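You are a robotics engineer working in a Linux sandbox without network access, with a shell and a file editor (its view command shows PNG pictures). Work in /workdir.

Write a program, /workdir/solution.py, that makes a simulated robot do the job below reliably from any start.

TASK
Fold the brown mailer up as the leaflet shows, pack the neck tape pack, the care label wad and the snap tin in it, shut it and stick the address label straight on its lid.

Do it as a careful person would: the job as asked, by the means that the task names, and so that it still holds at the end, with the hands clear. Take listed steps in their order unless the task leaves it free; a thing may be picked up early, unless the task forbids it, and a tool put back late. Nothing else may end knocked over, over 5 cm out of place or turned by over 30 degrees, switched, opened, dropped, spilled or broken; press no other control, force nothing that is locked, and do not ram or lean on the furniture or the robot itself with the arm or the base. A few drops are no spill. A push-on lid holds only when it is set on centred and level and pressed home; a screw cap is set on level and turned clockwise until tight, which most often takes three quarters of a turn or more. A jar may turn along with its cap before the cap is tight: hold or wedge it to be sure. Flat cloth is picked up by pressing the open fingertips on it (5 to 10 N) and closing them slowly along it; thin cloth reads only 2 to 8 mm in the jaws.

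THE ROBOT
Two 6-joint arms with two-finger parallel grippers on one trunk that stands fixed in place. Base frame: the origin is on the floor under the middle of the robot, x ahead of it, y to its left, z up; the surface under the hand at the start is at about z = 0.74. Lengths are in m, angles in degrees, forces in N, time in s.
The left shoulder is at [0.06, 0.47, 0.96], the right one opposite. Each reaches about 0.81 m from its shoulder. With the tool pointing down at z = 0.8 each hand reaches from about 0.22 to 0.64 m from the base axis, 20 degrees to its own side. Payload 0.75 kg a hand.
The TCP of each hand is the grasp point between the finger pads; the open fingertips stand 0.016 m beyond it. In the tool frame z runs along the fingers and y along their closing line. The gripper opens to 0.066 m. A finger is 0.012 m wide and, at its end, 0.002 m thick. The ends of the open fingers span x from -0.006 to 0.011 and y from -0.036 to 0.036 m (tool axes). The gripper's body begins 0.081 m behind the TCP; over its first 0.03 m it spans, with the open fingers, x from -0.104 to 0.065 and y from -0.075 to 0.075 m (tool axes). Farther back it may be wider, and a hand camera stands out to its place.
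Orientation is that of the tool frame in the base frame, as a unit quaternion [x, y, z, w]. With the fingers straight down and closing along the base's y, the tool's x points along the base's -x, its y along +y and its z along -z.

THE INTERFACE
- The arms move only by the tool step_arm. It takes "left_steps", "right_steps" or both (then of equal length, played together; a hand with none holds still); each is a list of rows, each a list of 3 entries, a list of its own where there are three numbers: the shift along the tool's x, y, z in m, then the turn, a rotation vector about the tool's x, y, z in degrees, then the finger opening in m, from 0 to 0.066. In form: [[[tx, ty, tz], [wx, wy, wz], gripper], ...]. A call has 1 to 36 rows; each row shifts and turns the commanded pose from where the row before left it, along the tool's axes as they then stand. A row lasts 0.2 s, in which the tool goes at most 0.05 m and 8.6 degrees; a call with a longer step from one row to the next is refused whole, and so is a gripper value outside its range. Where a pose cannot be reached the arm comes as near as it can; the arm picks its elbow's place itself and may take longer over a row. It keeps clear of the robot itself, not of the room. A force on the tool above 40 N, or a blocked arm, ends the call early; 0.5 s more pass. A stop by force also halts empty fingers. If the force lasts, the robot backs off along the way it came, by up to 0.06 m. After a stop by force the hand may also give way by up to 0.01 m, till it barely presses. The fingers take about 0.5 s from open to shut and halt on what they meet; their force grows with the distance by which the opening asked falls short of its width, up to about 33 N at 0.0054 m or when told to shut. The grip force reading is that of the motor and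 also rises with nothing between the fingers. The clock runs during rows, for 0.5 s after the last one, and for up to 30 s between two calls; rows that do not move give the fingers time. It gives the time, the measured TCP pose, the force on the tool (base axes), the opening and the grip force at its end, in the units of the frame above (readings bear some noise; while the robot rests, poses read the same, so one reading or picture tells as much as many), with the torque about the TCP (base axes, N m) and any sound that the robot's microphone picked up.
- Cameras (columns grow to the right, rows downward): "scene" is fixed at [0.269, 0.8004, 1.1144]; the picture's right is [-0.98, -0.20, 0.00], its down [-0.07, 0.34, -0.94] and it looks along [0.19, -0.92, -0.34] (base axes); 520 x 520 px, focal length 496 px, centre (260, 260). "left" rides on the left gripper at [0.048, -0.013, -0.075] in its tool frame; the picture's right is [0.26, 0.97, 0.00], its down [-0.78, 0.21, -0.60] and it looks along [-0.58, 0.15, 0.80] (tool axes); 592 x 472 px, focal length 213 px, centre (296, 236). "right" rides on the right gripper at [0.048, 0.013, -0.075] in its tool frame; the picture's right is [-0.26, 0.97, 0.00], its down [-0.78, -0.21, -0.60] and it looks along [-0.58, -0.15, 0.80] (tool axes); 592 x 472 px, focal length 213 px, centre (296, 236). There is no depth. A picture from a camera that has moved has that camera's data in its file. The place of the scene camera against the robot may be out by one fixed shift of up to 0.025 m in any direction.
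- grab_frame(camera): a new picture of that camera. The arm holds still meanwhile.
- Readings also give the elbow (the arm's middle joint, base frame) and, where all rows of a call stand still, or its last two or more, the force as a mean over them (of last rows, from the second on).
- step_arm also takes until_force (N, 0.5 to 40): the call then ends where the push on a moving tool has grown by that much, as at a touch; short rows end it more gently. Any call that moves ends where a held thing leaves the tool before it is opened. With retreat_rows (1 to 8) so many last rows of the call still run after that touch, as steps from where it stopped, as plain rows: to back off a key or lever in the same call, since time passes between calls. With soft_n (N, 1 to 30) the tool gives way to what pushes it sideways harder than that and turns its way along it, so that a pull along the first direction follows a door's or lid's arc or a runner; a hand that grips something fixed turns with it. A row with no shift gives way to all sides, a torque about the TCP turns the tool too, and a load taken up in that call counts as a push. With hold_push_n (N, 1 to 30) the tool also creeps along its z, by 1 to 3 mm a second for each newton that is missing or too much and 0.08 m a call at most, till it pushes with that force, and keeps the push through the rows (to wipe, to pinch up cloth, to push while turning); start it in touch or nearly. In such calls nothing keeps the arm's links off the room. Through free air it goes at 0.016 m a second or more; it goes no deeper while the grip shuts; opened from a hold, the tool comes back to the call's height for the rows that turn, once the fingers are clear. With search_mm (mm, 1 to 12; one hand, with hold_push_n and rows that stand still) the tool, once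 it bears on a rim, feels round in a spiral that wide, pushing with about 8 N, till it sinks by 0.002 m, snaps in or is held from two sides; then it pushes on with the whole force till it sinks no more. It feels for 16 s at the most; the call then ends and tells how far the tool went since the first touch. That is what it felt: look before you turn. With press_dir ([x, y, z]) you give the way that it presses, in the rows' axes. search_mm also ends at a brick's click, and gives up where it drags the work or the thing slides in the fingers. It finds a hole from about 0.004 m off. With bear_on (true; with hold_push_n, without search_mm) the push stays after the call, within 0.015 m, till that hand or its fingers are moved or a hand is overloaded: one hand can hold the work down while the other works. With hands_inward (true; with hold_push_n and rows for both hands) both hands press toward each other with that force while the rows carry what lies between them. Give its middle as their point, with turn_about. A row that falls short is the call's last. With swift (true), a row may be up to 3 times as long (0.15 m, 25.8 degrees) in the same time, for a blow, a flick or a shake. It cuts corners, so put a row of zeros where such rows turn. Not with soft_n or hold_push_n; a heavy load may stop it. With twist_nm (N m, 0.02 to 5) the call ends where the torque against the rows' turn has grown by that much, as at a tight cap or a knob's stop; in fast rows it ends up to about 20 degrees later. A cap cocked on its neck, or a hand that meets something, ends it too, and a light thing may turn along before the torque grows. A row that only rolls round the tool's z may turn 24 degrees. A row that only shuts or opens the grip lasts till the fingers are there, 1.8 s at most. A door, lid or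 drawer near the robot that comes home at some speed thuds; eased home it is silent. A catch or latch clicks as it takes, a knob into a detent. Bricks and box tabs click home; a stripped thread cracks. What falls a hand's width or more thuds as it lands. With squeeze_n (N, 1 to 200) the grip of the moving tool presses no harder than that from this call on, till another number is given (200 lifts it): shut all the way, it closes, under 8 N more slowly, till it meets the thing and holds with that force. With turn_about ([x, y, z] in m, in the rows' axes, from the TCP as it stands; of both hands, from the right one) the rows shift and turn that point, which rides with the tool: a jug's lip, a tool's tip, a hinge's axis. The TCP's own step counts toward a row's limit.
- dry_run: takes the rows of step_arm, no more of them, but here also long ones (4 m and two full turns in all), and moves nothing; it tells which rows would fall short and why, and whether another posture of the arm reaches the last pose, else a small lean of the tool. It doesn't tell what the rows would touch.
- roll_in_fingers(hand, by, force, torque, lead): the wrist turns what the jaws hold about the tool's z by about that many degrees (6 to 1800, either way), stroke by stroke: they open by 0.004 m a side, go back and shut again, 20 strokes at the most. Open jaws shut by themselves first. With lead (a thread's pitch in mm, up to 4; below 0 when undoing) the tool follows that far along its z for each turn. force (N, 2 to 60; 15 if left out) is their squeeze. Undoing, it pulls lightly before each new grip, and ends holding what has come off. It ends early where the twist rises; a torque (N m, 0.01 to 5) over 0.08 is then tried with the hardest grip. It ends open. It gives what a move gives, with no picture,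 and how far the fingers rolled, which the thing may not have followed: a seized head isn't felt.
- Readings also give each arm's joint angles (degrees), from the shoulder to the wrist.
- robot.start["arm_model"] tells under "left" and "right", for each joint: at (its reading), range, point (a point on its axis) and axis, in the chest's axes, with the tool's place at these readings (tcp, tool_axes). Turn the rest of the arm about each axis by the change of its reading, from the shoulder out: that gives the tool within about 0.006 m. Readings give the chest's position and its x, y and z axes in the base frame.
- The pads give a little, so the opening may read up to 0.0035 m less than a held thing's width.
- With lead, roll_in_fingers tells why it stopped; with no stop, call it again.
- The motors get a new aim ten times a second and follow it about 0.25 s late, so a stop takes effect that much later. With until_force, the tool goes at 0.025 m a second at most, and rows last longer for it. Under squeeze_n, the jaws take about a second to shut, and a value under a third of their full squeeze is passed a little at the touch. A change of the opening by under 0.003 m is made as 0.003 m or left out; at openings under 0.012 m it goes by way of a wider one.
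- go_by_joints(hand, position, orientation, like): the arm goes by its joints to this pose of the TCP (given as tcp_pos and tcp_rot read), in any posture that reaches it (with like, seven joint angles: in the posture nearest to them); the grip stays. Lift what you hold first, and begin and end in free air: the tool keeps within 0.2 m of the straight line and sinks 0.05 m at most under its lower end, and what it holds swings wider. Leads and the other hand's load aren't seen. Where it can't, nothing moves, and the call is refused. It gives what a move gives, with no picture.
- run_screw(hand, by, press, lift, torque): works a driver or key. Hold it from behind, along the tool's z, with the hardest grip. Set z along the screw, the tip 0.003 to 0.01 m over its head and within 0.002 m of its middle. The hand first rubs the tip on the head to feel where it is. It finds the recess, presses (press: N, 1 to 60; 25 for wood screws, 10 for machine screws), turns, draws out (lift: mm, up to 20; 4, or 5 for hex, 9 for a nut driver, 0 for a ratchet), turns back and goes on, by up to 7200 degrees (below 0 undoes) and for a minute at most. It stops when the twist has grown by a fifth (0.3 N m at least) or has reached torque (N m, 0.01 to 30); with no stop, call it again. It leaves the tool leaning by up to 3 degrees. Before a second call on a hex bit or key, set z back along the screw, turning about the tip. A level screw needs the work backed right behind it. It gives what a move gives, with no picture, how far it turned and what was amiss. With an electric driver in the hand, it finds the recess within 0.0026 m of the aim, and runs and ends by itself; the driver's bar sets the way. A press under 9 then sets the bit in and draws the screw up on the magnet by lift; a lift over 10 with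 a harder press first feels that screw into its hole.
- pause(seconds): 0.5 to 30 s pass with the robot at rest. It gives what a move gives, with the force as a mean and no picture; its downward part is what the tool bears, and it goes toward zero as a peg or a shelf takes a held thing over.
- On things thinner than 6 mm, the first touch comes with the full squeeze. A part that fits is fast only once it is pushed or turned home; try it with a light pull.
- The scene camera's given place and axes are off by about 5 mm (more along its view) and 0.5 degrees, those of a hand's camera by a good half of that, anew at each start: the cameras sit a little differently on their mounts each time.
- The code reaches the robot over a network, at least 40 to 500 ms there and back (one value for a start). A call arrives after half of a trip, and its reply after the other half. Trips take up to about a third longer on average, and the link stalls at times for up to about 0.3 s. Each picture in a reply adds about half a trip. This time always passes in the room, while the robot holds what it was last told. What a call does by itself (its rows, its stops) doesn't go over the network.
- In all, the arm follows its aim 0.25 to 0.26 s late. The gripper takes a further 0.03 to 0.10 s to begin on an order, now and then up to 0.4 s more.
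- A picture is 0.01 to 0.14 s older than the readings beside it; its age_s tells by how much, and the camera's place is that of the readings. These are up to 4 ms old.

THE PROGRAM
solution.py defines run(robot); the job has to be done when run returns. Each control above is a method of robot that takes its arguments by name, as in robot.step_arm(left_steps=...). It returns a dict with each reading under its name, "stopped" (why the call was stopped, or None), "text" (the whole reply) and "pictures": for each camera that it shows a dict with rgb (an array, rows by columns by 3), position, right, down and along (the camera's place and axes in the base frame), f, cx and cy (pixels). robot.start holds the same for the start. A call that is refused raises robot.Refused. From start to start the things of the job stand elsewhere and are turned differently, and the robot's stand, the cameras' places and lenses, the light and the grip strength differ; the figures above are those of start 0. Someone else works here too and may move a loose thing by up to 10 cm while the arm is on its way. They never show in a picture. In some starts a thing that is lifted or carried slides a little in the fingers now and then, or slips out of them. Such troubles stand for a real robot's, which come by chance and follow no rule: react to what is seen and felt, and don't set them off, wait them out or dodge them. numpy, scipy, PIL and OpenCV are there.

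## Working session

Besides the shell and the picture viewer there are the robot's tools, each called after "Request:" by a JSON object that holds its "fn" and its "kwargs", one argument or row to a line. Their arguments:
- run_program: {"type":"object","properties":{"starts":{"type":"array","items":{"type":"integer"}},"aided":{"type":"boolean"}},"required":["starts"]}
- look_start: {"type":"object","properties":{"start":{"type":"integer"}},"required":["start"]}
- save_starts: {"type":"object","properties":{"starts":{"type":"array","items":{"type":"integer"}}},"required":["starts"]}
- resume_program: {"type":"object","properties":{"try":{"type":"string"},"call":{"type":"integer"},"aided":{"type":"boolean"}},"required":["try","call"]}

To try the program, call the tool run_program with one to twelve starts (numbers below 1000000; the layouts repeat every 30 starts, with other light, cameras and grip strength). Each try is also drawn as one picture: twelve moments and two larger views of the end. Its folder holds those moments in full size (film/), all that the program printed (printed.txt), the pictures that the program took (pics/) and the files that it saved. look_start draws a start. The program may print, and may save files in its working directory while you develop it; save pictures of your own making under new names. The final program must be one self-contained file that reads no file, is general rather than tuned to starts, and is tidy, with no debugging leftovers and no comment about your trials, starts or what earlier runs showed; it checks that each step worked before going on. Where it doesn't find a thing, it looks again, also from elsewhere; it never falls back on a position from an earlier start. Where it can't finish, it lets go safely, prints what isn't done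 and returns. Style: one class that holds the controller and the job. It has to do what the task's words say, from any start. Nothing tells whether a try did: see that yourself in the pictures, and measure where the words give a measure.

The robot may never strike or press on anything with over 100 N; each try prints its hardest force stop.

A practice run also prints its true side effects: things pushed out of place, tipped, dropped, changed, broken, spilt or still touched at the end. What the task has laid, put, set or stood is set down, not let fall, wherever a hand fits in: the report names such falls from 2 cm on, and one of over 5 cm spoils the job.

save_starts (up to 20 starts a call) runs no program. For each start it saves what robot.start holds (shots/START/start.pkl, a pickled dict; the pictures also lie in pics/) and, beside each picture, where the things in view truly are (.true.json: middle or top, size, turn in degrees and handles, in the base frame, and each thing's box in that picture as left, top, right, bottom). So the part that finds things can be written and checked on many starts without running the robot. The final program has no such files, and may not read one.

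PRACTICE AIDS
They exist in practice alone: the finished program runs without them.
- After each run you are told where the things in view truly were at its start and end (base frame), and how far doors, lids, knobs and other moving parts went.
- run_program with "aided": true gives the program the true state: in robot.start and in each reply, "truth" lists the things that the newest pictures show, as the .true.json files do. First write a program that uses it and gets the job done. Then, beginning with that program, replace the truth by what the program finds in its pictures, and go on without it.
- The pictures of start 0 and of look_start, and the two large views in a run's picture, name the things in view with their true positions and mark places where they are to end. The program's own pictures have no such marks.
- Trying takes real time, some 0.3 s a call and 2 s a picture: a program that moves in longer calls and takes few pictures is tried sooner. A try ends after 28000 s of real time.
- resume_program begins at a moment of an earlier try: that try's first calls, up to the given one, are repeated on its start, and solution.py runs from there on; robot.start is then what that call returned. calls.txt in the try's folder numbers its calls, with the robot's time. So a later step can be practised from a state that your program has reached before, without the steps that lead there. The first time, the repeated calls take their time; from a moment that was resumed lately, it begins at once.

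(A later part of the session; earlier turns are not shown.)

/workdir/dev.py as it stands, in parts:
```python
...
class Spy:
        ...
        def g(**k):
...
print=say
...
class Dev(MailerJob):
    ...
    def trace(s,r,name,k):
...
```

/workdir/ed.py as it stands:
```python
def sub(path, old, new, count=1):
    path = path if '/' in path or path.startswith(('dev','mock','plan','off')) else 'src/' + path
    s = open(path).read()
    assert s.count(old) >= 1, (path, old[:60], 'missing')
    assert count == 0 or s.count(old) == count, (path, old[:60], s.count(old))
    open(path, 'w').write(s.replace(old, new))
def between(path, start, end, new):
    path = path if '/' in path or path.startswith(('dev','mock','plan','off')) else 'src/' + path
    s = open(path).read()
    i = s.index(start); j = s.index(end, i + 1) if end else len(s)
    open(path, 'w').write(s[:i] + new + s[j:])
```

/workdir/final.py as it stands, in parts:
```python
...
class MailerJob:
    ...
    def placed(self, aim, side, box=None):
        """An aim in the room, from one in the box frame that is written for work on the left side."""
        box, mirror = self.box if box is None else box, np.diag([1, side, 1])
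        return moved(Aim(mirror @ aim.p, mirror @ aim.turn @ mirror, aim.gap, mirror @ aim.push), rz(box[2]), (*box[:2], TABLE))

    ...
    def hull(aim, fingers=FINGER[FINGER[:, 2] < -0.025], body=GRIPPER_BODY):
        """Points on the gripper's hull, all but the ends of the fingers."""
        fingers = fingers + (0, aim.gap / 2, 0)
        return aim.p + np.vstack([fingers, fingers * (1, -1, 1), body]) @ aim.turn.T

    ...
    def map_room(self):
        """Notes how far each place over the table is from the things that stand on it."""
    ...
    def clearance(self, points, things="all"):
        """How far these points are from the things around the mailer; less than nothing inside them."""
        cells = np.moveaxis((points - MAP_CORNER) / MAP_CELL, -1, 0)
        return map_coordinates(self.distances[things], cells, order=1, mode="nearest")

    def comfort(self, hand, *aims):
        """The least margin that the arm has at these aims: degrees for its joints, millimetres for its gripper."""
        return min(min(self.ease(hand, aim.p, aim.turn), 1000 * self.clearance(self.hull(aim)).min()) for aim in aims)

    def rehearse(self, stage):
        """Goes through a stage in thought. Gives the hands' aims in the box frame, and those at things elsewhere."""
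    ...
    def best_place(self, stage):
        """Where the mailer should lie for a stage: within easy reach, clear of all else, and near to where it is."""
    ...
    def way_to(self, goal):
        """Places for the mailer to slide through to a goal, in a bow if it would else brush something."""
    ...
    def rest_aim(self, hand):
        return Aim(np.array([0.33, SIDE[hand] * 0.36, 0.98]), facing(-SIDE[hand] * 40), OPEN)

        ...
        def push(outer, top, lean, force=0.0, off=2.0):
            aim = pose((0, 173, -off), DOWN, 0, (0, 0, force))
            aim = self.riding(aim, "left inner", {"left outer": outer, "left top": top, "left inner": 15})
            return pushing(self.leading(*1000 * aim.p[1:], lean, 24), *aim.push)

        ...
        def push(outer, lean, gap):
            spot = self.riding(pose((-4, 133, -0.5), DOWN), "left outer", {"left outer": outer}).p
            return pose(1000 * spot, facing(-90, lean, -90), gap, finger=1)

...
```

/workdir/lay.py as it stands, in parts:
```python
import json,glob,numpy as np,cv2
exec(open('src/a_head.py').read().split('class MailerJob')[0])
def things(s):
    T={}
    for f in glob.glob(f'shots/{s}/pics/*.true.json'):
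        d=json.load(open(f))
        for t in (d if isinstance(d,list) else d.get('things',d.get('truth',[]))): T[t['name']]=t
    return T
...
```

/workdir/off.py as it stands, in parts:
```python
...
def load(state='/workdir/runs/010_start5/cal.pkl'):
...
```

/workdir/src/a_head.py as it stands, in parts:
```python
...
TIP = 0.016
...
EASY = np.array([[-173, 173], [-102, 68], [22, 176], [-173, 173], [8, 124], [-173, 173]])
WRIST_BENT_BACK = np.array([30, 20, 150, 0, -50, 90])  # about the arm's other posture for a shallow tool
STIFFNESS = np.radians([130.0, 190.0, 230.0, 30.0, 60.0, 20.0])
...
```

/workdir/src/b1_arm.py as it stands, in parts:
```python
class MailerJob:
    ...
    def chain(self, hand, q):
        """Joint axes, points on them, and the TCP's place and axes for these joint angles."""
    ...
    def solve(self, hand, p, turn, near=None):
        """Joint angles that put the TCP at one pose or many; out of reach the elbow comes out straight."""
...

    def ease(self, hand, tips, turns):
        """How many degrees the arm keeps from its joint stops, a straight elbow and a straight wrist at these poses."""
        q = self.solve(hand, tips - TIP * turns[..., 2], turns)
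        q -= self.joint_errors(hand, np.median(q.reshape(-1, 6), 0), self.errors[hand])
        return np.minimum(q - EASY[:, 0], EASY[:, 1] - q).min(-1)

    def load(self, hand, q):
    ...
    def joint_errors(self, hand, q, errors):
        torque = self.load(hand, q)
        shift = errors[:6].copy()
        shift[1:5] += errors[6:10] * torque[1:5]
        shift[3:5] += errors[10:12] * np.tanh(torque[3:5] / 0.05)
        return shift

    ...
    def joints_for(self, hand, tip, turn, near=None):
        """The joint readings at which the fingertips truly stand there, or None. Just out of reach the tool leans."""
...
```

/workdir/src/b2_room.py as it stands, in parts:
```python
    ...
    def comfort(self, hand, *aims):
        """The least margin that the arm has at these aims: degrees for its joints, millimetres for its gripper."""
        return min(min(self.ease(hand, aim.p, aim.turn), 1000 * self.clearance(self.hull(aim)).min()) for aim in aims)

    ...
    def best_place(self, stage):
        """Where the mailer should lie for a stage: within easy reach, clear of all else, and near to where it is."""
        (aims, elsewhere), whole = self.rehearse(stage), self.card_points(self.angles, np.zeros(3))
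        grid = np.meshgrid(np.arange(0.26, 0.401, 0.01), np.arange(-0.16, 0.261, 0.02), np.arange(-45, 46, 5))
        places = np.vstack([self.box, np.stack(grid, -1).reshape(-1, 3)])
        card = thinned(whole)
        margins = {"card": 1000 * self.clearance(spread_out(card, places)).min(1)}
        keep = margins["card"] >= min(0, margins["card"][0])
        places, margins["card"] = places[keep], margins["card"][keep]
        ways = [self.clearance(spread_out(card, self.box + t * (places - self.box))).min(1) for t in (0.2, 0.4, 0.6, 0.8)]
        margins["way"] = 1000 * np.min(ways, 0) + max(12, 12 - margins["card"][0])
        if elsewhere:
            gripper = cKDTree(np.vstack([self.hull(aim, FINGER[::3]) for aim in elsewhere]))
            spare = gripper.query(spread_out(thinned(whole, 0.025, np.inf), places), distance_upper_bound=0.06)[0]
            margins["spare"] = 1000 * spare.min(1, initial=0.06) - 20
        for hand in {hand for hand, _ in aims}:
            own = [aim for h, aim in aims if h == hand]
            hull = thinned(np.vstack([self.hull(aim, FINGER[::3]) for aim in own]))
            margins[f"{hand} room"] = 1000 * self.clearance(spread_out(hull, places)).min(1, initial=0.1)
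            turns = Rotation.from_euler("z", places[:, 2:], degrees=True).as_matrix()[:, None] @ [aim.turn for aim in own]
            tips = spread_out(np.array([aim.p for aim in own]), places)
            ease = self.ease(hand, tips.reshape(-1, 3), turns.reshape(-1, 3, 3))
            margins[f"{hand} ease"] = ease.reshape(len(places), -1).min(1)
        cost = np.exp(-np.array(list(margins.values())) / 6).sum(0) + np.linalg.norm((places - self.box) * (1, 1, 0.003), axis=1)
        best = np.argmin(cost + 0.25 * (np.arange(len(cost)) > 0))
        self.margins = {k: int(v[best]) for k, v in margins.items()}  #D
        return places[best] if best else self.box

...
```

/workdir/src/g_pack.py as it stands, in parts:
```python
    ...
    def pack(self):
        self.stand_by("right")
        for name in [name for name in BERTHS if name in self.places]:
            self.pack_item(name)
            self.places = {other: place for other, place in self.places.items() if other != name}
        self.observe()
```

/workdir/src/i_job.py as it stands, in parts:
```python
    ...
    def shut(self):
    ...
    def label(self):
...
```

```bash
cd /workdir && cat > t_pry.py <<'E'
import numpy as np,sys,glob
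from off import load
for d in sorted(glob.glob('runs/11[25]_start*')):
    try: g,j=load(f'/workdir/{d}/left.pkl')
    except Exception as e: continue
    L=[l for l in open(d+'/out.txt') if "STAGE 'begin_right" in l][0]
    j.box=np.array(L.split('[')[1].split(']')[0].split(),float)/(1000,1000,1)
    a=j.placed(g['pose']((0,227.7,2),g['facing'](-90,14,-90),40,finger=1),-1)
    q=j.joints_for('right',a.p,a.turn)
    axes,points=j.chain('right',q)[:2]; J=np.c_[np.cross(axes,a.p-points),axes]
    Ji=np.linalg.inv(J)
    T=[l.split(' ',3)[3].strip()[:46] for l in open(d+'/trace.txt') if 'raise_side>pry r' in l and ('rx16' in l or 'rx15' in l or 'rx17' in l)]
    print(d[5:],j.box*(1000,1000,1),'q',np.round(q).astype(int),'clear',round(1000*j.clearance(j.hull(a)).min()),'N/Nm',np.round(np.linalg.norm(Ji[:3],axis=0),0),T)
E
python3 t_pry.py 2>&1 | cut -c1-250
```

```text
112_start60 [369.8 120.3   0.4] q [47 38 94 16 37 36] clear 86 N/Nm [2. 3. 5. 1. 3. 3.] ['rx16 [   1.3 -200.1    8.3] F[  2 -11  -4] g42']
112_start61 [301.   39.6  -0.2] q [ 46  25 121  22  23  25] clear 34 N/Nm [3. 3. 4. 3. 3. 5.] ['rx16 [   3.7 -200.     8.2] F[  0 -13  -3] g41']
112_start63 [278.1  82.8   0.2] q [ 52  27 118  20  26  33] clear 21 N/Nm [3. 3. 4. 3. 3. 4.] ['rx16 [   2.3 -200.5    7.9] F[  1 -12  -3] g41', 'rx16 [   1.9 -202.5    7.1] F[ -1 -16  -3] g41']
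112_start64 [293.2  63.4  -0. ] q [ 50  26 119  23  25  28] clear 21 N/Nm [3. 3. 4. 3. 3. 5.] ['rx16 [   4.  -200.8    7.5] F[ -1 -16  -5] g41']
112_start65 [310.6 118.8  29.8] q [44 50 71 14 57  8] clear 68 N/Nm [2. 4. 7. 1. 4. 2.] ['rx16 [   1.4 -201.2    8.2] F[11 -8 -3] g42.9']
112_start67 [348.6  20.1  -5.2] q [ 39  25 121  30  26  25] clear 35 N/Nm [3. 3. 4. 4. 3. 5.] ['rx16 [   0.8 -201.1    8.8] F[ -4 -14  -4] g42']
112_start69 [306.  -19.7  -4. ] q [ 41  20 133  27  21  22] clear 43 N/Nm [3. 4. 4. 5. 4. 6.] ['rx16 [   3.1 -200.4    6.5] F[ -2 -13  -4] g42', 'rx16 [   2.7 -201.9    5.9] F[  0 -13  -4] g42']
112_start70 [291.4 158.2   5. ] q [56 38 96 16 37 42] clear 54 N/Nm [2. 3. 5. 1. 3. 3.] ['rx16 [   0.8 -200.9    7.9] F[  1 -15  -3] g42']
112_start74 [317.2 -19.5  -7.3] q [ 39  19 133  33  21  19] clear 40 N/Nm [3. 4. 4. 6. 3. 7.] ['rx16 [   1.9 -201.8    8.1] F[ -2 -13  -2] g41']
112_start76 [301.1  97.   15.3] q [46 37 97 18 39 21] clear 89 N/Nm [2. 3. 5. 1. 3. 3.] ['rx16 [   2.3 -201.3    9.4] F[  5 -12  -4] g42']
112_start77 [279.8  80.8   0.4] q [ 53  28 117  19  23  41] clear 14 N/Nm [3. 3. 4. 3. 3. 5.] ['rx16 [   3.1 -199.6    7.7] F[  3 -10  -5] g42']
115_start20 [270.8  82.3   1.3] q [ 53  27 118  20  27  37] clear 17 N/Nm [3. 3. 4. 2. 3. 4.] ['rx16 [   1.3 -199.2    7.3] F[  0 -10  -6] g42']
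115_start21 [324.1  41.5   1.8] q [ 41  27 116  27  28  20] clear 50 N/Nm [3. 3. 4. 3. 3. 4.] ['rx16 [   0.4 -202.2    6.3] F[ -2 -16  -4] g41']
115_start22 [379.6  83.5  20. ] q [37 47 76 16 56  7] clear 50 N/Nm [2. 4. 6. 1. 4. 2.] ['rx16 [   2.  -201.1    7.6] F[ 7 -9 -3] g41.9']
115_start23 [289.7 101.7   5.6] q [ 51  32 108  18  32  28] clear 13 N/Nm [2. 3. 4. 2. 3. 4.] ['rx16 [   1.8 -202.8    7.1] F[  3 -11  -4] g41']
115_start24 [289.6  21.1   0.5] q [ 45  23 126  25  23  22] clear 34 N/Nm [3. 4. 4. 4. 3. 5.] ['rx16 [   3.1 -200.1    8.5] F[  1 -13  -4] g42']
115_start25 [281.5  83.5   0.5] q [ 52  28 116  20  26  39] clear 14 N/Nm [3. 3. 4. 2. 3. 4.] ['rx16 [   1.9 -200.3    8.2] F[  1 -14  -4] g42']
115_start26 [319.6 -61.1  -9.3] q [ 35  17 139  35  18  12] clear 34 N/Nm [4. 4. 4. 8. 4. 9.] ['rx16 [   1.9 -200.7    6.1] F[ -2 -12  -2] g41']
115_start27 [310.7 -17.3  -5.2] q [ 41  20 132  25  22  22] clear 29 N/Nm [3. 4. 4. 4. 4. 6.] ['rx16 [   2.9 -200.3    7.1] F[ -2 -12  -5] g41']
115_start28 [362.9 -93.8 -18.3] q [ 31  16 142  32  17  13] clear 34 N/Nm [4. 4. 4. 8. 4. 9.] ['rx16 [   4.3 -197.9    7.6] F[-5 -9 -4] g41.0', 'rx16 [   0.9 -208.8    5.6] F[-1 -2  9] g40.3 ']
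115_start29 [370.3  96.6   5.2] q [42 38 95 18 40 25] clear 76 N/Nm [2. 3. 5. 1. 3. 3.] ['rx16 [   1.2 -200.7    8.6] F[ 6 -8 -4] g41.8']
```

View /workdir/runs/119_start118/film/08_877s.png

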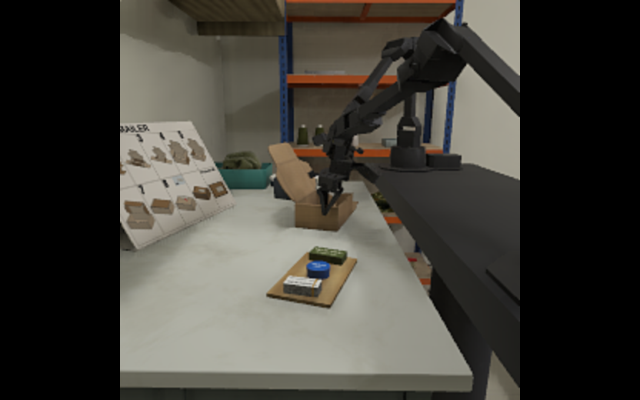

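```bash
cd /workdir && cat > sim_place.py <<'E'
import sys,glob,numpy as np
from off import load
from lay import things
from multiprocessing import Pool
def one(s):
    g,j=load('/workdir/runs/106_start5/cal.pkl'); mc=g['methodcaller']; T=things(s); m=T['brown mailer']
    ST=[(n,mc(*a)) for n,a in (('rw',('raise_walls',)),('lb',('fold_ear','left','back')),('lf',('fold_ear','left','front')),('rb',('fold_ear','right','back')),('rf',('fold_ear','right','front')),('L',('roll_left_wall',)),('R',('begin_right_wall',)),('R2',('finish_right_wall',)),('wl',('fold_lid_flaps','left')),('wr',('fold_lid_flaps','right')))]
    ST.append(('fin',lambda d:[d.pack(),d.shut(),d.label()]))
    j.errors={h:0*e for h,e in j.errors.items()}
    j.box=np.array([*m['centre'][:2],m['yaw']+90.]); j.places={}
    for n,k in (('label','address label'),('board','trim board'))+tuple((n,n) for n in g['BERTHS']):
        t=T.get(k) or T['snap tin']; j.places[n]=np.array([*t['centre'][:2],g['wrap'](t['yaw'],180)])
    y=T['address label']['yaw']; j.places['label'][2]=g['wrap'](y+90,180)-90
    j.map_room(); o=[]
    for name,st in ST:
        mv=''
        for _ in range(3):
            b=j.best_place(st)
            if b is j.box: break
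            j.box=b; mv='*'
        k,v=min(j.margins.items(),key=lambda m:m[1])
        aims=j.rehearse(st)[0]; el=0
        for h,a in aims:
            if np.linalg.norm(a.push)>3:
                p=g['rz'](j.box[2])@a.p+(*j.box[:2],0); t=g['rz'](j.box[2])@a.turn
                el=max(el,j.solve(h,p-0.016*t[:,2],t)[2])
        o.append(f'{name}{mv}'+(f':E{el:.0f}' if el>130 else '')+(f':{k}={v}' if v<2 else '')+(f'@{j.box[0]*1000:.0f},{j.box[1]*1000:.0f},{j.box[2]:.0f}' if name=='R' else ''))
        j.rehearsal=[]; j.elsewhere=[]; st(j); j.rehearsal=None
    return f'{s}: '+' '.join(x for x in o if ':' in x or '@' in x)+f' moves {sum("*" in x for x in o)}'
if __name__=='__main__':
    for l in Pool(2).imap(one,[int(a) for a in sys.argv[1:]] or range(30)): print(l,flush=True)
E
time python3 sim_place.py 2>&1 | tee dbg/sim_before.txt
```

```text
0: R*@360,120,0 moves 4
1: rw*:E144 rb*:E134 L:E132 R*@360,100,-5 moves 6
2: rw*:E131 R*@370,100,5 moves 4
3: rw*:E146 rb*:E135 rf*:E134 L:E140 R*@280,80,0 moves 7
4: rw*:E142 L:E132 R*@270,60,5 moves 4
5: rw*:E139 R*@310,120,30 moves 4
6: rw*:E141 L:E134 R*@350,40,-5 moves 3
7: rw*:E131 R@310,-20,0 moves 2
8: rw*:E139 R@320,40,0 moves 1
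9: rw*:E144 rb*:E130 R@310,20,0 moves 3
10: rw*:E142 L:E132 R*@300,60,0 moves 2
11: rw*:E147 rb*:E134 rf*:E132 L:E138 R*@280,100,0 moves 7
12: rw*:E148 rf*:E133 L:E135 R*@270,80,5 moves 7
13: rw*:E133 R*@360,100,5 moves 4
14: rw*:E142 rb*:E130 L:E131 R@310,40,0 moves 3
15: rw*:E146 rb*:E134 L:E136 R*@270,60,0 moves 7
16: rw*:E131 R*@370,-0,-10 moves 5
17: rw*:E146 rf*:E137 R*@280,80,0 moves 8
18: rw*:E142 L:E132 R*:E133@290,140,5 moves 4
19: rw*:E142 R*@310,140,30 moves 5
20: rw*:E144 rb*:E134 L:E132 R*@270,80,0 moves 7
21: rw*:E139 R@320,40,0 moves 1
22: R*@380,80,20 moves 4
23: rw*:E146 rb*:E132 L:E136 R@300,60,0 moves 3
24: rw*:E148 R*@290,20,0 moves 7
25: rw*:E143 rf*:E132 L:E138 R*@280,80,0 moves 7
26: rw*:E139 R:E136@320,-60,-5 moves 4
27: rw*:E136 R*@360,120,0 moves 5
28: rw*:left ease=-1 lf*:E132 R*@380,20,-5 moves 5
29: R*@370,100,5 moves 5
real	4m48.259s
user	8m31.219s
sys	0m40.294s
```

```bash
cd /workdir && ls runs/119_start118/pics | grep png | wc -l; ls runs/119_start118/pics | grep png | awk 'NR%12==0' | tr '\n' ' '; echo; grep grab runs/119_start118/calls.txt | awk '{print NR":"$1}' | sed -n '70,110p' | tr '\n' ' '; for r in 115_start26 115_start27 112_start69 115_start28; do echo; echo $r; grep "raise_side>pry r" runs/$r/trace.txt | cut -c1-90 | head -4; done
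```

```text
119
021_left.png 059_left.png 153_right.png 295_left.png 395_right.png 469_right.png 561_left.png 652_right.png 700_left.png 
70:422 71:430 72:433 73:443 74:452 75:476 76:477 77:487 78:488 79:499 80:500 81:509 82:518 83:537 84:538 85:544 86:563 87:564 88:575 89:576 90:579 91:582 92:595 93:596 94:597 95:599 96:601 97:614 98:615 99:616 100:620 101:622 102:638 103:639 104:640 105:643 106:644 107:667 108:668 109:669 110:670 
115_start26
344 t758 raise_side>pry rx4 [   0.7 -208.4   12. ] F[-5 -3  3] g39.6 
345 t760 raise_side>pry rx5 [  -0.  -208.2    4.8] F[0 0 6] g38.9 
346 t764 raise_side>pry rx16 [   1.9 -200.7    6.1] F[ -2 -12  -2] g41.4 
347 t767 raise_side>pry rx12 [   0.6 -174.5   57.2] F[ -1 -10   3] g40.7 

115_start27
348 t754 raise_side>pry rx4 [   1.  -208.6   12.3] F[ 0 -1  2] g40.2 
349 t756 raise_side>pry rx5 [  -1.2 -209.4    6.1] F[ 3  0 12] g39.8 
350 t760 raise_side>pry rx16 [   2.9 -200.3    7.1] F[ -2 -12  -5] g41.7 
351 t763 raise_side>pry rx12 [   1.2 -173.5   59.5] F[ -3 -11   7] g40.6 

112_start69
338 t808 raise_side>pry rx4 [  -0.3 -208.4   12.3] F[-3 -4  4] g40.1 
339 t810 raise_side>pry rx5 [  -2.5 -210.     4.8] F[5 4 9] g39.6 
340 t814 raise_side>pry rx16 [   3.1 -200.4    6.5] F[ -2 -13  -4] g42.0 
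341 t818 raise_side>pry rx12 [  -4.4 -170.2   56.6] F[-4 -5  1] g40.1 

115_start28
386 t781 raise_side>pry rx4 [   0.6 -207.    12.8] F[-4 -4  4] g39.9 
390 t785 raise_side>pry rx5 [  -2.3 -208.9    5.5] F[ 2 -2 17] g39.9 
391 t789 raise_side>pry rx16 [   4.3 -197.9    7.6] F[-5 -9 -4] g41.0 
392 t792 raise_side>pry rx12 [  -1.5 -169.1   59.2] F[-3 -2 -2] g39.9 
```

```bash
cd /workdir && ls runs/119_start118/pics | grep png | awk -F_ '$1>=330 && $1<=480' | tr '\n' ' '; python3 - <<'E'
import cv2,glob,numpy as np
fs=[f for f in sorted(glob.glob('/workdir/runs/119_start118/pics/*right.png')) if 335<=int(f.split('/')[-1][:3])<=460]
fs=fs[:3]+fs[-6:]
ims=[]
for f in fs:
    im=np.ascontiguousarray(cv2.imread(f)[::-1,::-1]); cv2.putText(im,f.split('/')[-1],(6,24),0,0.9,(0,255,255),2); ims.append(cv2.resize(im,None,fx=0.7,fy=0.7))
cv2.imwrite('/workdir/dbg/a.png',np.vstack([np.hstack(ims[i:i+3]) for i in (0,3,6)]))
E
```

```text
334_left.png 343_left.png 364_left.png 365_right.png 376_left.png 377_right.png 384_right.png 395_right.png 398_right.png 406_right.png 409_right.png 417_right.png 420_right.png 431_right.png 434_right.png 441_right.png 453_left.png 454_right.png 462_right.png 469_right.png 471_right.png 479_right.png 
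```

View /workdir/dbg/a.png

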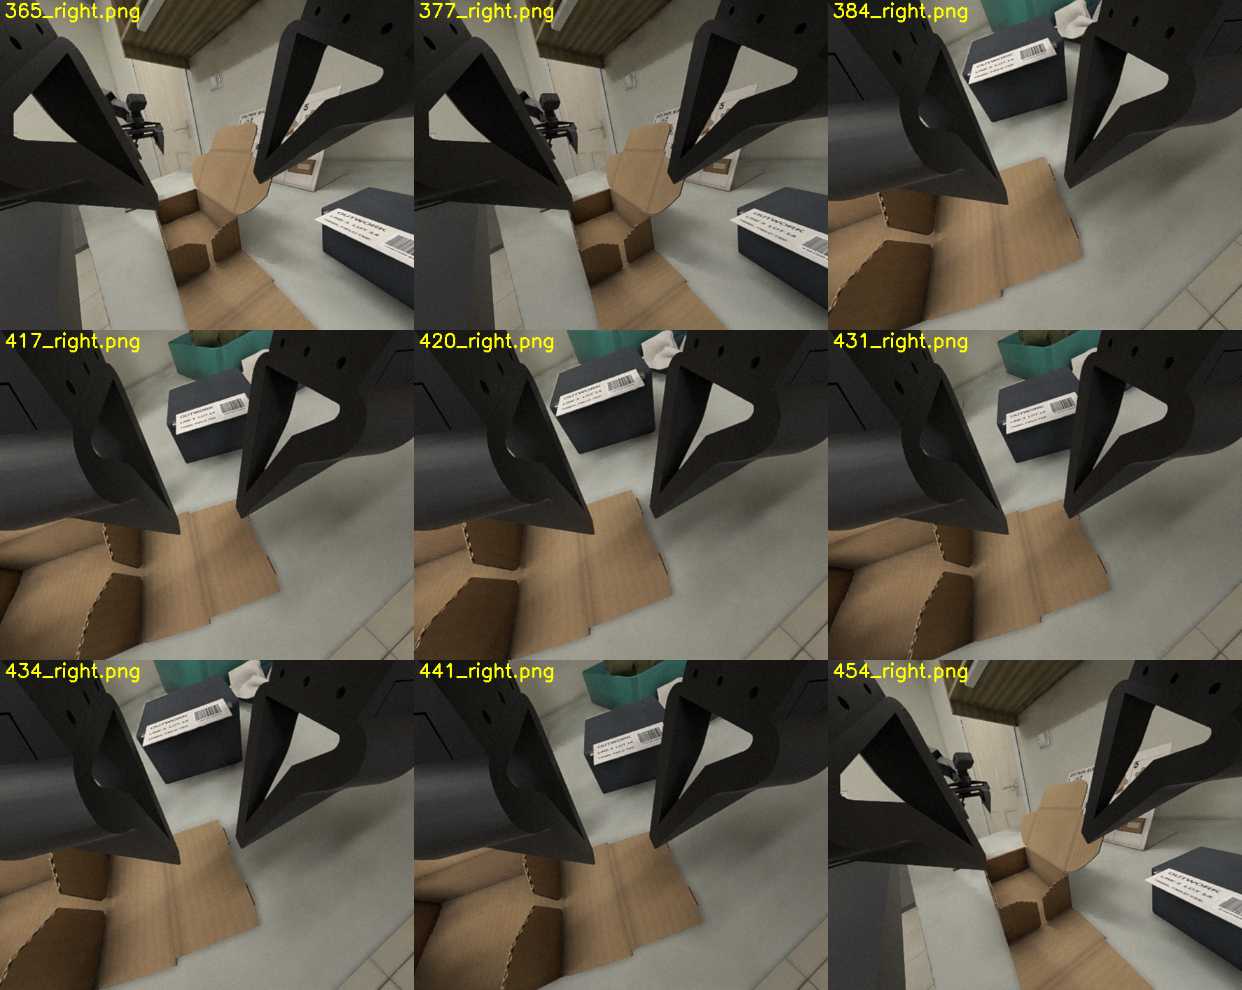

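```bash
cd /workdir && cat > t_pry.py <<'E'
import numpy as np,sys,glob
from off import load
for d in sorted(glob.glob('runs/11[25]_start*')):
    try: g,j=load(f'/workdir/{d}/left.pkl')
    except Exception as e: continue
    o=d[5:]
    for h,key in (('left',"STAGE 'roll_left"),('right',"STAGE 'begin_right")):
        L=[l for l in open(d+'/out.txt') if key in l][0]
        j.box=np.array(L.split('[')[1].split(']')[0].split(),float)/(1000,1000,1)
        a=j.placed(g['pose']((0,227.7,2),g['facing'](-90,14,-90),40,finger=1),g['SIDE'][h])
        q=j.joints_for(h,a.p,a.turn)
        T=[l for l in open(d+'/trace.txt') if f'raise_side>pry {h[0]}x16' in l]
        o+=f" | {h[0]} elbow {q[2]:.0f} q4 {q[3]:.0f} wrist {q[4]:.0f} pries {len(T)}"
    print(o)
E
python3 t_pry.py 2>&1 | cut -c1-250
```

```text
112_start60 | l elbow 119 q4 25 wrist 29 pries 1 | r elbow 94 q4 16 wrist 37 pries 1
112_start61 | l elbow 86 q4 22 wrist 50 pries 1 | r elbow 121 q4 22 wrist 23 pries 1
112_start63 | l elbow 131 q4 33 wrist 25 pries 1 | r elbow 118 q4 20 wrist 26 pries 2
112_start64 | l elbow 136 q4 37 wrist 24 pries 1 | r elbow 119 q4 23 wrist 25 pries 1
112_start65 | l elbow 131 q4 31 wrist 24 pries 1 | r elbow 71 q4 14 wrist 57 pries 1
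112_start67 | l elbow 123 q4 24 wrist 27 pries 1 | r elbow 121 q4 30 wrist 26 pries 1
112_start69 | l elbow 120 q4 28 wrist 28 pries 1 | r elbow 133 q4 27 wrist 21 pries 2
112_start70 | l elbow 137 q4 33 wrist 25 pries 2 | r elbow 96 q4 16 wrist 37 pries 1
112_start74 | l elbow 116 q4 23 wrist 30 pries 1 | r elbow 133 q4 33 wrist 21 pries 1
112_start76 | l elbow 103 q4 20 wrist 37 pries 2 | r elbow 97 q4 18 wrist 39 pries 1
112_start77 | l elbow 90 q4 15 wrist 52 pries 1 | r elbow 117 q4 19 wrist 23 pries 1
115_start20 | l elbow 133 q4 35 wrist 25 pries 1 | r elbow 118 q4 20 wrist 27 pries 1
115_start21 | l elbow 130 q4 33 wrist 23 pries 1 | r elbow 116 q4 27 wrist 28 pries 1
115_start22 | l elbow 122 q4 21 wrist 25 pries 1 | r elbow 76 q4 16 wrist 56 pries 1
115_start23 | l elbow 138 q4 40 wrist 26 pries 1 | r elbow 108 q4 18 wrist 32 pries 1
115_start24 | l elbow 88 q4 18 wrist 53 pries 1 | r elbow 126 q4 25 wrist 23 pries 1
115_start25 | l elbow 130 q4 30 wrist 25 pries 1 | r elbow 116 q4 20 wrist 26 pries 1
115_start26 | l elbow 107 q4 16 wrist 34 pries 1 | r elbow 139 q4 35 wrist 18 pries 1
115_start27 | l elbow 119 q4 26 wrist 28 pries 2 | r elbow 132 q4 25 wrist 22 pries 1
115_start28 | l elbow 79 q4 21 wrist 52 pries 1 | r elbow 142 q4 32 wrist 17 pries 2
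115_start29 | l elbow 121 q4 24 wrist 26 pries 1 | r elbow 95 q4 18 wrist 40 pries 1
```

```bash
cd /workdir && cp -r src src_bak_119 && python3 - <<'E'
from ed import *
sub('src/b1_arm.py','''    def ease(self, hand, tips, turns):
        """How many degrees the arm keeps from its joint stops, a straight elbow and a straight wrist at these poses."""
        q = self.solve(hand, tips - TIP * turns[..., 2], turns)
        q -= self.joint_errors(hand, np.median(q.reshape(-1, 6), 0), self.errors[hand])
        return np.minimum(q - EASY[:, 0], EASY[:, 1] - q).min(-1)
''','''    def postures(self, hand, tips, turns):
        """About the joint readings at one pose of the fingertips or many."""
        q = self.solve(hand, tips - TIP * turns[..., 2], turns)
        return q - self.joint_errors(hand, np.median(q.reshape(-1, 6), 0), self.errors[hand])

    @staticmethod
    def ease(q):
        """How many degrees the arm keeps from its joint stops, a straight elbow and a straight wrist."""
        return np.minimum(q - EASY[:, 0], EASY[:, 1] - q).min(-1)
''')
sub('src/b2_room.py','''        return min(min(self.ease(hand, aim.p, aim.turn), 1000 * self.clearance(self.hull(aim)).min()) for aim in aims)''',
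'''        return min(min(self.ease(self.postures(hand, aim.p, aim.turn)), 1000 * self.clearance(self.hull(aim)).min())
                   for aim in aims)''')
sub('src/b2_room.py','''            ease = self.ease(hand, tips.reshape(-1, 3), turns.reshape(-1, 3, 3))
            margins[f"{hand} ease"] = ease.reshape(len(places), -1).min(1)''','''            q = self.postures(hand, tips.reshape(-1, 3), turns.reshape(-1, 3, 3)).reshape(len(places), -1, 6)
            prying = [np.hypot(*aim.push[:2]) > 7.5 for aim in own]
            margins[f"{hand} ease"] = self.ease(q).min(1)
            margins[f"{hand} wrist"] = 3 * (q[:, prying, 4].min(1, initial=90) - PRYING_WRIST)''')
sub('src/a_head.py','''WRIST_BENT_BACK =''','''PRYING_WRIST = 17  # a straighter wrist reads a hard sideways push as an overload
WRIST_BENT_BACK =''')
E
grep -n "self.ease(" src/*.py | cut -c1-140; sed -i 's/  # a straighter wrist reads a hard sideways push as an overload/  # the least bend of the wrist for a hard push sideways/' src/a_head.py
cat > t_chk.py <<'E'
import numpy as np,glob
from off import load
for d in ('115_start28','115_start26','115_start27','112_start69','112_start74','115_start21'):
    g,j=load(f'/workdir/runs/{d}/left.pkl'); b=j.box; n=j.best_place(g['methodcaller']('begin_right_wall'))
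    print(d,b*(1000,1000,1),'->',n*(1000,1000,1),j.margins)
E
python3 t_chk.py; python3 sim_place.py > dbg/sim_after.txt 2>&1; diff dbg/sim_before.txt dbg/sim_after.txt | grep '^[<>]'
```

```text
src/b2_room.py:76:        return min(min(self.ease(self.postures(hand, aim.p, aim.turn)), 1000 * self.clearance(self.hull(aim)).min())
src/b2_room.py:111:            margins[f"{hand} ease"] = self.ease(q).min(1)
115_start28 [362.9 -93.8 -18.3] -> [360.  40.   0.] {'card': 21, 'way': 62, 'left room': 29, 'left ease': 34, 'left wrist': 219, 'right room': 18, 'right ease': 21, 'right wrist': 48}
115_start26 [319.6 -61.1  -9.3] -> [350.  40.  -5.] {'card': 32, 'way': 31, 'left room': 26, 'left ease': 31, 'left wrist': 219, 'right room': 13, 'right ease': 13, 'right wrist': 32}
115_start27 [310.7 -17.3  -5.2] -> [310.7 -17.3  -5.2] {'card': 25, 'way': 37, 'left room': 12, 'left ease': 36, 'left wrist': 219, 'right room': 13, 'right ease': 10, 'right wrist': 15}
112_start69 [306.  -19.7  -4. ] -> [306.  -19.7  -4. ] {'card': 26, 'way': 38, 'left room': 12, 'left ease': 36, 'left wrist': 219, 'right room': 35, 'right ease': 9, 'right wrist': 12}
112_start74 [317.2 -19.5  -7.3] -> [317.2 -19.5  -7.3] {'card': 31, 'way': 43, 'left room': 12, 'left ease': 35, 'left wrist': 219, 'right room': 30, 'right ease': 9, 'right wrist': 11}
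115_start21 [324.1  41.5   1.8] -> [324.1  41.5   1.8] {'card': 85, 'way': 97, 'left room': 12, 'left ease': 32, 'left wrist': 219, 'right room': 13, 'right ease': 16, 'right wrist': 34}
< 3: rw*:E146 rb*:E135 rf*:E134 L:E140 R*@280,80,0 moves 7
> 3: rw*:E146 rb*:E135 rf*:E134 R*@280,80,0 moves 8
< 6: rw*:E141 L:E134 R*@350,40,-5 moves 3
> 6: rw*:E141 R*@350,40,-5 moves 4
< 15: rw*:E146 rb*:E134 L:E136 R*@270,60,0 moves 7
< 16: rw*:E131 R*@370,-0,-10 moves 5
> 15: rw*:E146 rb*:E134 L:E136 R*@270,80,0 moves 7
> 16: rw*:E131 R*@360,80,-5 moves 4
< 24: rw*:E148 R*@290,20,0 moves 7
> 24: rw*:E148 R*@280,100,5 moves 7
< 26: rw*:E139 R:E136@320,-60,-5 moves 4
> 26: rw*:E139 R*@350,40,-5 moves 4
```

```bash
cd /workdir && ./final.sh; cp final.py solution.py; python3 - <<'E'
import pickle,runpy,numpy as np
class R:
    start=pickle.load(open('/workdir/shots/28/start.pkl','rb'))
    class Refused(Exception): pass
    def __getattr__(s,n):
        def f(**k): raise s.Refused('mock '+n)
        return f
g=runpy.run_path('/workdir/solution.py'); j=g['MailerJob'](R()); j.box=np.array([.33,.0,10.])
print(j.comfort('left',j.rest_aim('left')), j.best_place(g['methodcaller']('raise_walls')), j.way_to(np.array([.31,.04,0]))[7])
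g['run'](R())
E
md5sum solution.py
```

```text
unused: ['__init__']
undefined: set()
2041 lines, longest 130 >130: 0
47.52110438585832 [0.32 0.04 0.  ] [0.32 0.02 0.  ]
Stopped: mock grab_frame. Not done: finding the things, the front and back walls, the left back ear, the left front ear, the right back ear, the right front ear, the left wall, the right wall, the lid's left flaps, the lid's right flaps, packing, shutting the lid, the label.
d680d190d0917a194cb5e7f520ffe1df  solution.py
```

Request:
{"fn": "run_program", "kwargs": {
  "starts": [148,146,127,132,129,123,137,144,126,136]
}}

```text
start 148: the program ran to its end; ended at 721 s after 362 calls; force stops 1, the hardest at 40 N; side effects: none; picture: runs/120_start148/film.png
truly, at the start (base frame, m): brown mailer middle [0.362, -0.047, 0.741], turned -127.0 degrees; neck tape pack middle [0.362, 0.19, 0.756], turned 159.0 degrees; brown mailer inside top [0.365, -0.049, 0.743], turned -127.0 degrees; care label wad middle [0.405, 0.321, 0.757], turned 166.0 degrees; snap tin middle [0.381, 0.259, 0.757], turned 162.0 degrees; address label middle [0.413, -0.361, 0.816], turned -115.0 degrees; brown mailer right outer wall middle [0.286, -0.147, 0.741], turned to -0.0 degrees (shut 90.0, open 0.0); brown mailer right back ear middle [0.362, -0.191, 0.741], turned to 0.0 degrees (shut 90.0, open 0.0); brown mailer right wall top middle [0.265, -0.174, 0.741], turned to 0.0 degrees (shut 90.0, open 0.0); brown mailer right front ear middle [0.224, -0.086, 0.741], turned to -0.0 degrees (shut 90.0, open 0.0); brown mailer back wall middle [0.432, -0.1, 0.741], turned to -0.0 degrees (shut 90.0, open 0.0); brown mailer right inner wall middle [0.245, -0.202, 0.741], turned to 0.0 degrees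 (shut 90.0, open 0.0); brown mailer front wall middle [0.292, 0.006, 0.741], turned to 0.0 degrees (shut 90.0, open 0.0); brown mailer right lid wing middle [0.438, -0.237, 0.741], turned to 0.0 degrees (shut 90.0, open 0.0); brown mailer lid middle [0.501, -0.152, 0.741], turned to -0.0 degrees (shut 90.0, open 0.0); brown mailer left outer wall middle [0.438, 0.053, 0.741], turned to -0.0 degrees (shut 90.0, open 0.0)
truly, at the end (base frame, m): brown mailer middle [0.331, -0.082, 0.741], turned -89.0 degrees; neck tape pack middle [0.362, 0.19, 0.756], turned 159.0 degrees; brown mailer inside top [0.335, -0.082, 0.743], turned -89.0 degrees; care label wad middle [0.405, 0.321, 0.757], turned 166.0 degrees; snap tin middle [0.381, 0.259, 0.757], turned 162.0 degrees; address label middle [0.413, -0.361, 0.816], turned -115.0 degrees; brown mailer left lid wing middle [0.446, 0.025, 0.841], turned to -3.3 degrees (shut 90.0, open 0.0); brown mailer right outer wall middle [0.333, -0.207, 0.742], turned to 0.0 degrees (shut 90.0, open 0.0); brown mailer right front ear middle [0.246, -0.198, 0.742], turned to 1.0 degrees (shut 90.0, open 0.0); brown mailer front wall middle [0.243, -0.083, 0.742], turned to 0.5 degrees (shut 90.0, open 0.0); brown mailer right back ear middle [0.405, -0.195, 0.768], turned to -13.7 degrees (shut 90.0, open 0.0); brown mailer back wall middle [0.399, -0.081, 0.771], turned to 69.6 degrees (shut 90.0, open 0.0); brown mailer right wall top middle [0.334, -0.242, 0.742], turned to 0.6 degrees (shut 90.0, open 0.0); brown mailer left back ear middle [0.402, 0.034, 0.768], turned to -12.9 degrees (shut 90.0, open 0.0); brown mailer right lid wing middle [0.449, -0.185, 0.841], turned to -1.4 degrees (shut 90.0, open 0.0); brown mailer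 lid middle [0.447, -0.08, 0.841], turned to -21.9 degrees (shut 90.0, open 0.0)
truly, parts that move: brown mailer right outer wall turns from 90 (shut) to 0 (open) degrees: -0 at the start, -0.1 to 0.5 on the way, 0 at the end; brown mailer right back ear turns from 90 (shut) to 0 (open) degrees: 0 at the start, -15.6 to 0 on the way, -13.7 at the end; brown mailer right wall top turns from 90 (shut) to 0 (open) degrees: 0 at the start, 0 to 1.1 on the way, 0.6 at the end; brown mailer right front ear turns from 90 (shut) to 0 (open) degrees: -0 at the start, -0 to 1.2 on the way, 1 at the end; brown mailer back wall turns from 90 (shut) to 0 (open) degrees: -0 at the start, -0.1 to 150.7 on the way, 69.6 at the end; brown mailer right inner wall turns from 90 (shut) to 0 (open) degrees: 0 at the start, 0 to 1.2 on the way, 0.7 at the end; brown mailer front wall turns from 90 (shut) to 0 (open) degrees: 0 at the start, -0.4 to 7.3 on the way, 0.5 at the end; brown mailer right lid wing turns from 90 (shut) to 0 (open) degrees: 0 at the start, -1.4 to 0.1 on the way, -1.4 at the end
Stopped: the left hand missed the lid. Not done: the front and back walls, the left back ear, the left front ear, the right back ear, the right front ear, the left wall, the right wall, the lid's left flaps, the lid's right flaps, packing, shutting the lid, the label.

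start 146: the program ran to its end; ended at 1442 s after 661 calls; force stops 0; side effects: none; picture: runs/120_start146/film.png
truly, at the start (base frame, m): brown mailer middle [0.308, 0.004, 0.741], turned -64.0 degrees; neck tape pack middle [0.347, 0.465, 0.756], turned -6.0 degrees; brown mailer inside top [0.312, 0.006, 0.743], turned -64.0 degrees; care label wad middle [0.339, 0.328, 0.757], turned 1.0 degrees; snap tin middle [0.347, 0.394, 0.757], turned -3.0 degrees; address label middle [0.4, -0.267, 0.816], turned -100.0 degrees; brown mailer right outer wall middle [0.364, -0.108, 0.741], turned to -0.0 degrees (shut 90.0, open 0.0); brown mailer right back ear middle [0.437, -0.06, 0.741], turned to 0.0 degrees (shut 90.0, open 0.0); brown mailer back wall middle [0.387, 0.044, 0.741], turned to -0.0 degrees (shut 90.0, open 0.0); brown mailer right wall top middle [0.38, -0.139, 0.741], turned to 0.0 degrees (shut 90.0, open 0.0); brown mailer right front ear middle [0.282, -0.137, 0.741], turned to -0.0 degrees (shut 90.0, open 0.0); brown mailer front wall middle [0.23, -0.035, 0.741], turned to 0.0 degrees (shut 90.0, open 0.0); brown mailer right inner wall middle [0.395, -0.169, 0.741], turned to 0.0 degrees (shut 90.0, open 0.0); brown mailer right lid wing middle [0.512, -0.012, 0.741], turned to 0.0 degrees (shut 90.0, open 0.0); brown mailer lid middle [0.465, 0.082, 0.741], turned to -0.0 degrees (shut 90.0, open 0.0); brown mailer left outer wall middle [0.253, 0.116, 0.741], turned to -0.0 degrees (shut 90.0, open 0.0)
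truly, at the end (base frame, m): address label middle [0.348, 0.062, 0.804], turned -87.0 degrees; brown mailer left wall top middle [0.343, 0.154, 0.805], turned to 89.5 degrees (shut 90.0, open 0.0); brown mailer right wall top middle [0.356, -0.026, 0.805], turned to 89.9 degrees (shut 90.0, open 0.0); brown mailer left outer wall middle [0.342, 0.157, 0.773], turned to 89.6 degrees (shut 90.0, open 0.0); brown mailer left lid wing middle [0.344, 0.145, 0.779], turned to 91.1 degrees (shut 90.0, open 0.0); brown mailer left inner wall middle [0.343, 0.15, 0.774], turned to 89.9 degrees (shut 90.0, open 0.0); brown mailer right outer wall middle [0.357, -0.029, 0.773], turned to 89.6 degrees (shut 90.0, open 0.0); brown mailer right lid wing middle [0.357, -0.016, 0.779], turned to 94.0 degrees (shut 90.0, open 0.0); brown mailer right inner wall middle [0.356, -0.022, 0.774], turned to 89.4 degrees (shut 90.0, open 0.0); trim board middle [0.343, 0.397, 0.744], turned -4.0 degrees; brown mailer lid middle [0.35, 0.064, 0.802], turned to 91.2 degrees (shut 90.0, open 0.0); label feeder middle [0.46, -0.278, 0.777], turned -100.0 degrees; brown mailer front wall middle [0.293, 0.06, 0.773], turned to 89.2 degrees (shut 90.0, open 0.0); brown mailer tuck flap middle [0.296, 0.06, 0.772], turned to 88.4 degrees (shut 90.0, open 0.0); brown mailer back wall middle [0.405, 0.068, 0.773], turned to 91.2 degrees (shut 90.0, open 0.0); pressing cloth middle [0.471, -0.458, 0.762], its own corners [[0.421, -0.541, 0.75], [0.525, -0.533, 0.748], [0.528, -0.384, 0.767], [0.392, -0.395, 0.796]], 35% lying open
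truly, parts that move: brown mailer right outer wall turns from 90 (shut) to 0 (open) degrees: -0 at the start, -1 to 90.4 on the way, 89.6 at the end; brown mailer right back ear turns from 90 (shut) to 0 (open) degrees: 0 at the start, -43.1 to 145.7 on the way, 89.5 at the end; brown mailer back wall turns from 90 (shut) to 0 (open) degrees: -0 at the start, -0 to 163.1 on the way, 91.2 at the end; brown mailer right wall top turns from 90 (shut) to 0 (open) degrees: 0 at the start, -0.2 to 98.2 on the way, 89.9 at the end; brown mailer right front ear turns from 90 (shut) to 0 (open) degrees: -0 at the start, -52.9 to 143.5 on the way, 89.5 at the end; brown mailer front wall turns from 90 (shut) to 0 (open) degrees: 0 at the start, 0 to 154.7 on the way, 89.2 at the end; brown mailer right inner wall turns from 90 (shut) to 0 (open) degrees: 0 at the start, -0.1 to 113.5 on the way, 89.4 at the end; brown mailer right lid wing turns from 90 (shut) to 0 (open) degrees: 0 at the start, 0 to 157.6 on the way, 94 at the end
The mailer is folded, packed, shut and labelled.

start 127: the program ran to its end; ended at 1186 s after 592 calls; force stops 0; side effects: none; picture: runs/120_start127/film.png
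truly, at the start (base frame, m): brown mailer middle [0.296, -0.088, 0.741], turned -76.0 degrees; neck tape pack middle [0.551, 0.216, 0.756], turned -99.0 degrees; brown mailer inside top [0.3, -0.087, 0.743], turned -76.0 degrees; care label wad middle [0.414, 0.231, 0.757], turned -92.0 degrees; snap tin middle [0.48, 0.22, 0.757], turned -96.0 degrees; address label middle [0.393, -0.32, 0.816], turned -108.0 degrees; trim board middle [0.483, 0.224, 0.744], turned -96.0 degrees; brown mailer left back ear middle [0.352, 0.045, 0.741], turned to 0.0 degrees (shut 90.0, open 0.0); brown mailer left lid wing middle [0.44, 0.057, 0.741], turned to 0.0 degrees (shut 90.0, open 0.0); brown mailer left inner wall middle [0.249, 0.1, 0.741], turned to 0.0 degrees (shut 90.0, open 0.0); brown mailer left wall top middle [0.257, 0.067, 0.741], turned to 0.0 degrees (shut 90.0, open 0.0); brown mailer left outer wall middle [0.266, 0.033, 0.741], turned to -0.0 degrees (shut 90.0, open 0.0); brown mailer back wall middle [0.382, -0.066, 0.741], turned to -0.0 degrees (shut 90.0, open 0.0); brown mailer right back ear middle [0.408, -0.178, 0.741], turned to 0.0 degrees (shut 90.0, open 0.0); brown mailer right outer wall middle [0.327, -0.209, 0.741], turned to -0.0 degrees (shut 90.0, open 0.0); brown mailer front wall middle [0.211, -0.109, 0.741], turned to 0.0 degrees (shut 90.0, open 0.0)
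truly, at the end (base frame, m): address label middle [0.316, 0.019, 0.804], turned -87.0 degrees; brown mailer right wall top middle [0.324, -0.069, 0.804], turned to 94.1 degrees (shut 90.0, open 0.0); brown mailer left wall top middle [0.311, 0.111, 0.805], turned to 89.1 degrees (shut 90.0, open 0.0); brown mailer left outer wall middle [0.31, 0.114, 0.773], turned to 89.6 degrees (shut 90.0, open 0.0); brown mailer right outer wall middle [0.324, -0.073, 0.773], turned to 89.6 degrees (shut 90.0, open 0.0); brown mailer left inner wall middle [0.311, 0.107, 0.774], turned to 90.3 degrees (shut 90.0, open 0.0); brown mailer left lid wing middle [0.312, 0.101, 0.779], turned to 94.7 degrees (shut 90.0, open 0.0); brown mailer right lid wing middle [0.324, -0.059, 0.779], turned to 94.2 degrees (shut 90.0, open 0.0); brown mailer right inner wall middle [0.323, -0.065, 0.773], turned to 85.3 degrees (shut 90.0, open 0.0); brown mailer lid middle [0.317, 0.021, 0.802], turned to 91.4 degrees (shut 90.0, open 0.0); brown mailer front wall middle [0.26, 0.017, 0.773], turned to 89.3 degrees (shut 90.0, open 0.0); brown mailer tuck flap middle [0.263, 0.017, 0.772], turned to 88.2 degrees (shut 90.0, open 0.0); brown mailer back wall middle [0.373, 0.025, 0.773], turned to 91.1 degrees (shut 90.0, open 0.0); label feeder middle [0.45, -0.338, 0.777], turned -109.0 degrees; trim board middle [0.487, 0.224, 0.744], turned -96.0 degrees; pressing cloth middle [0.47, -0.559, 0.762], its own corners [[0.421, -0.641, 0.75], [0.524, -0.633, 0.748], [0.528, -0.484, 0.767], [0.391, -0.495, 0.796]], 35% lying open
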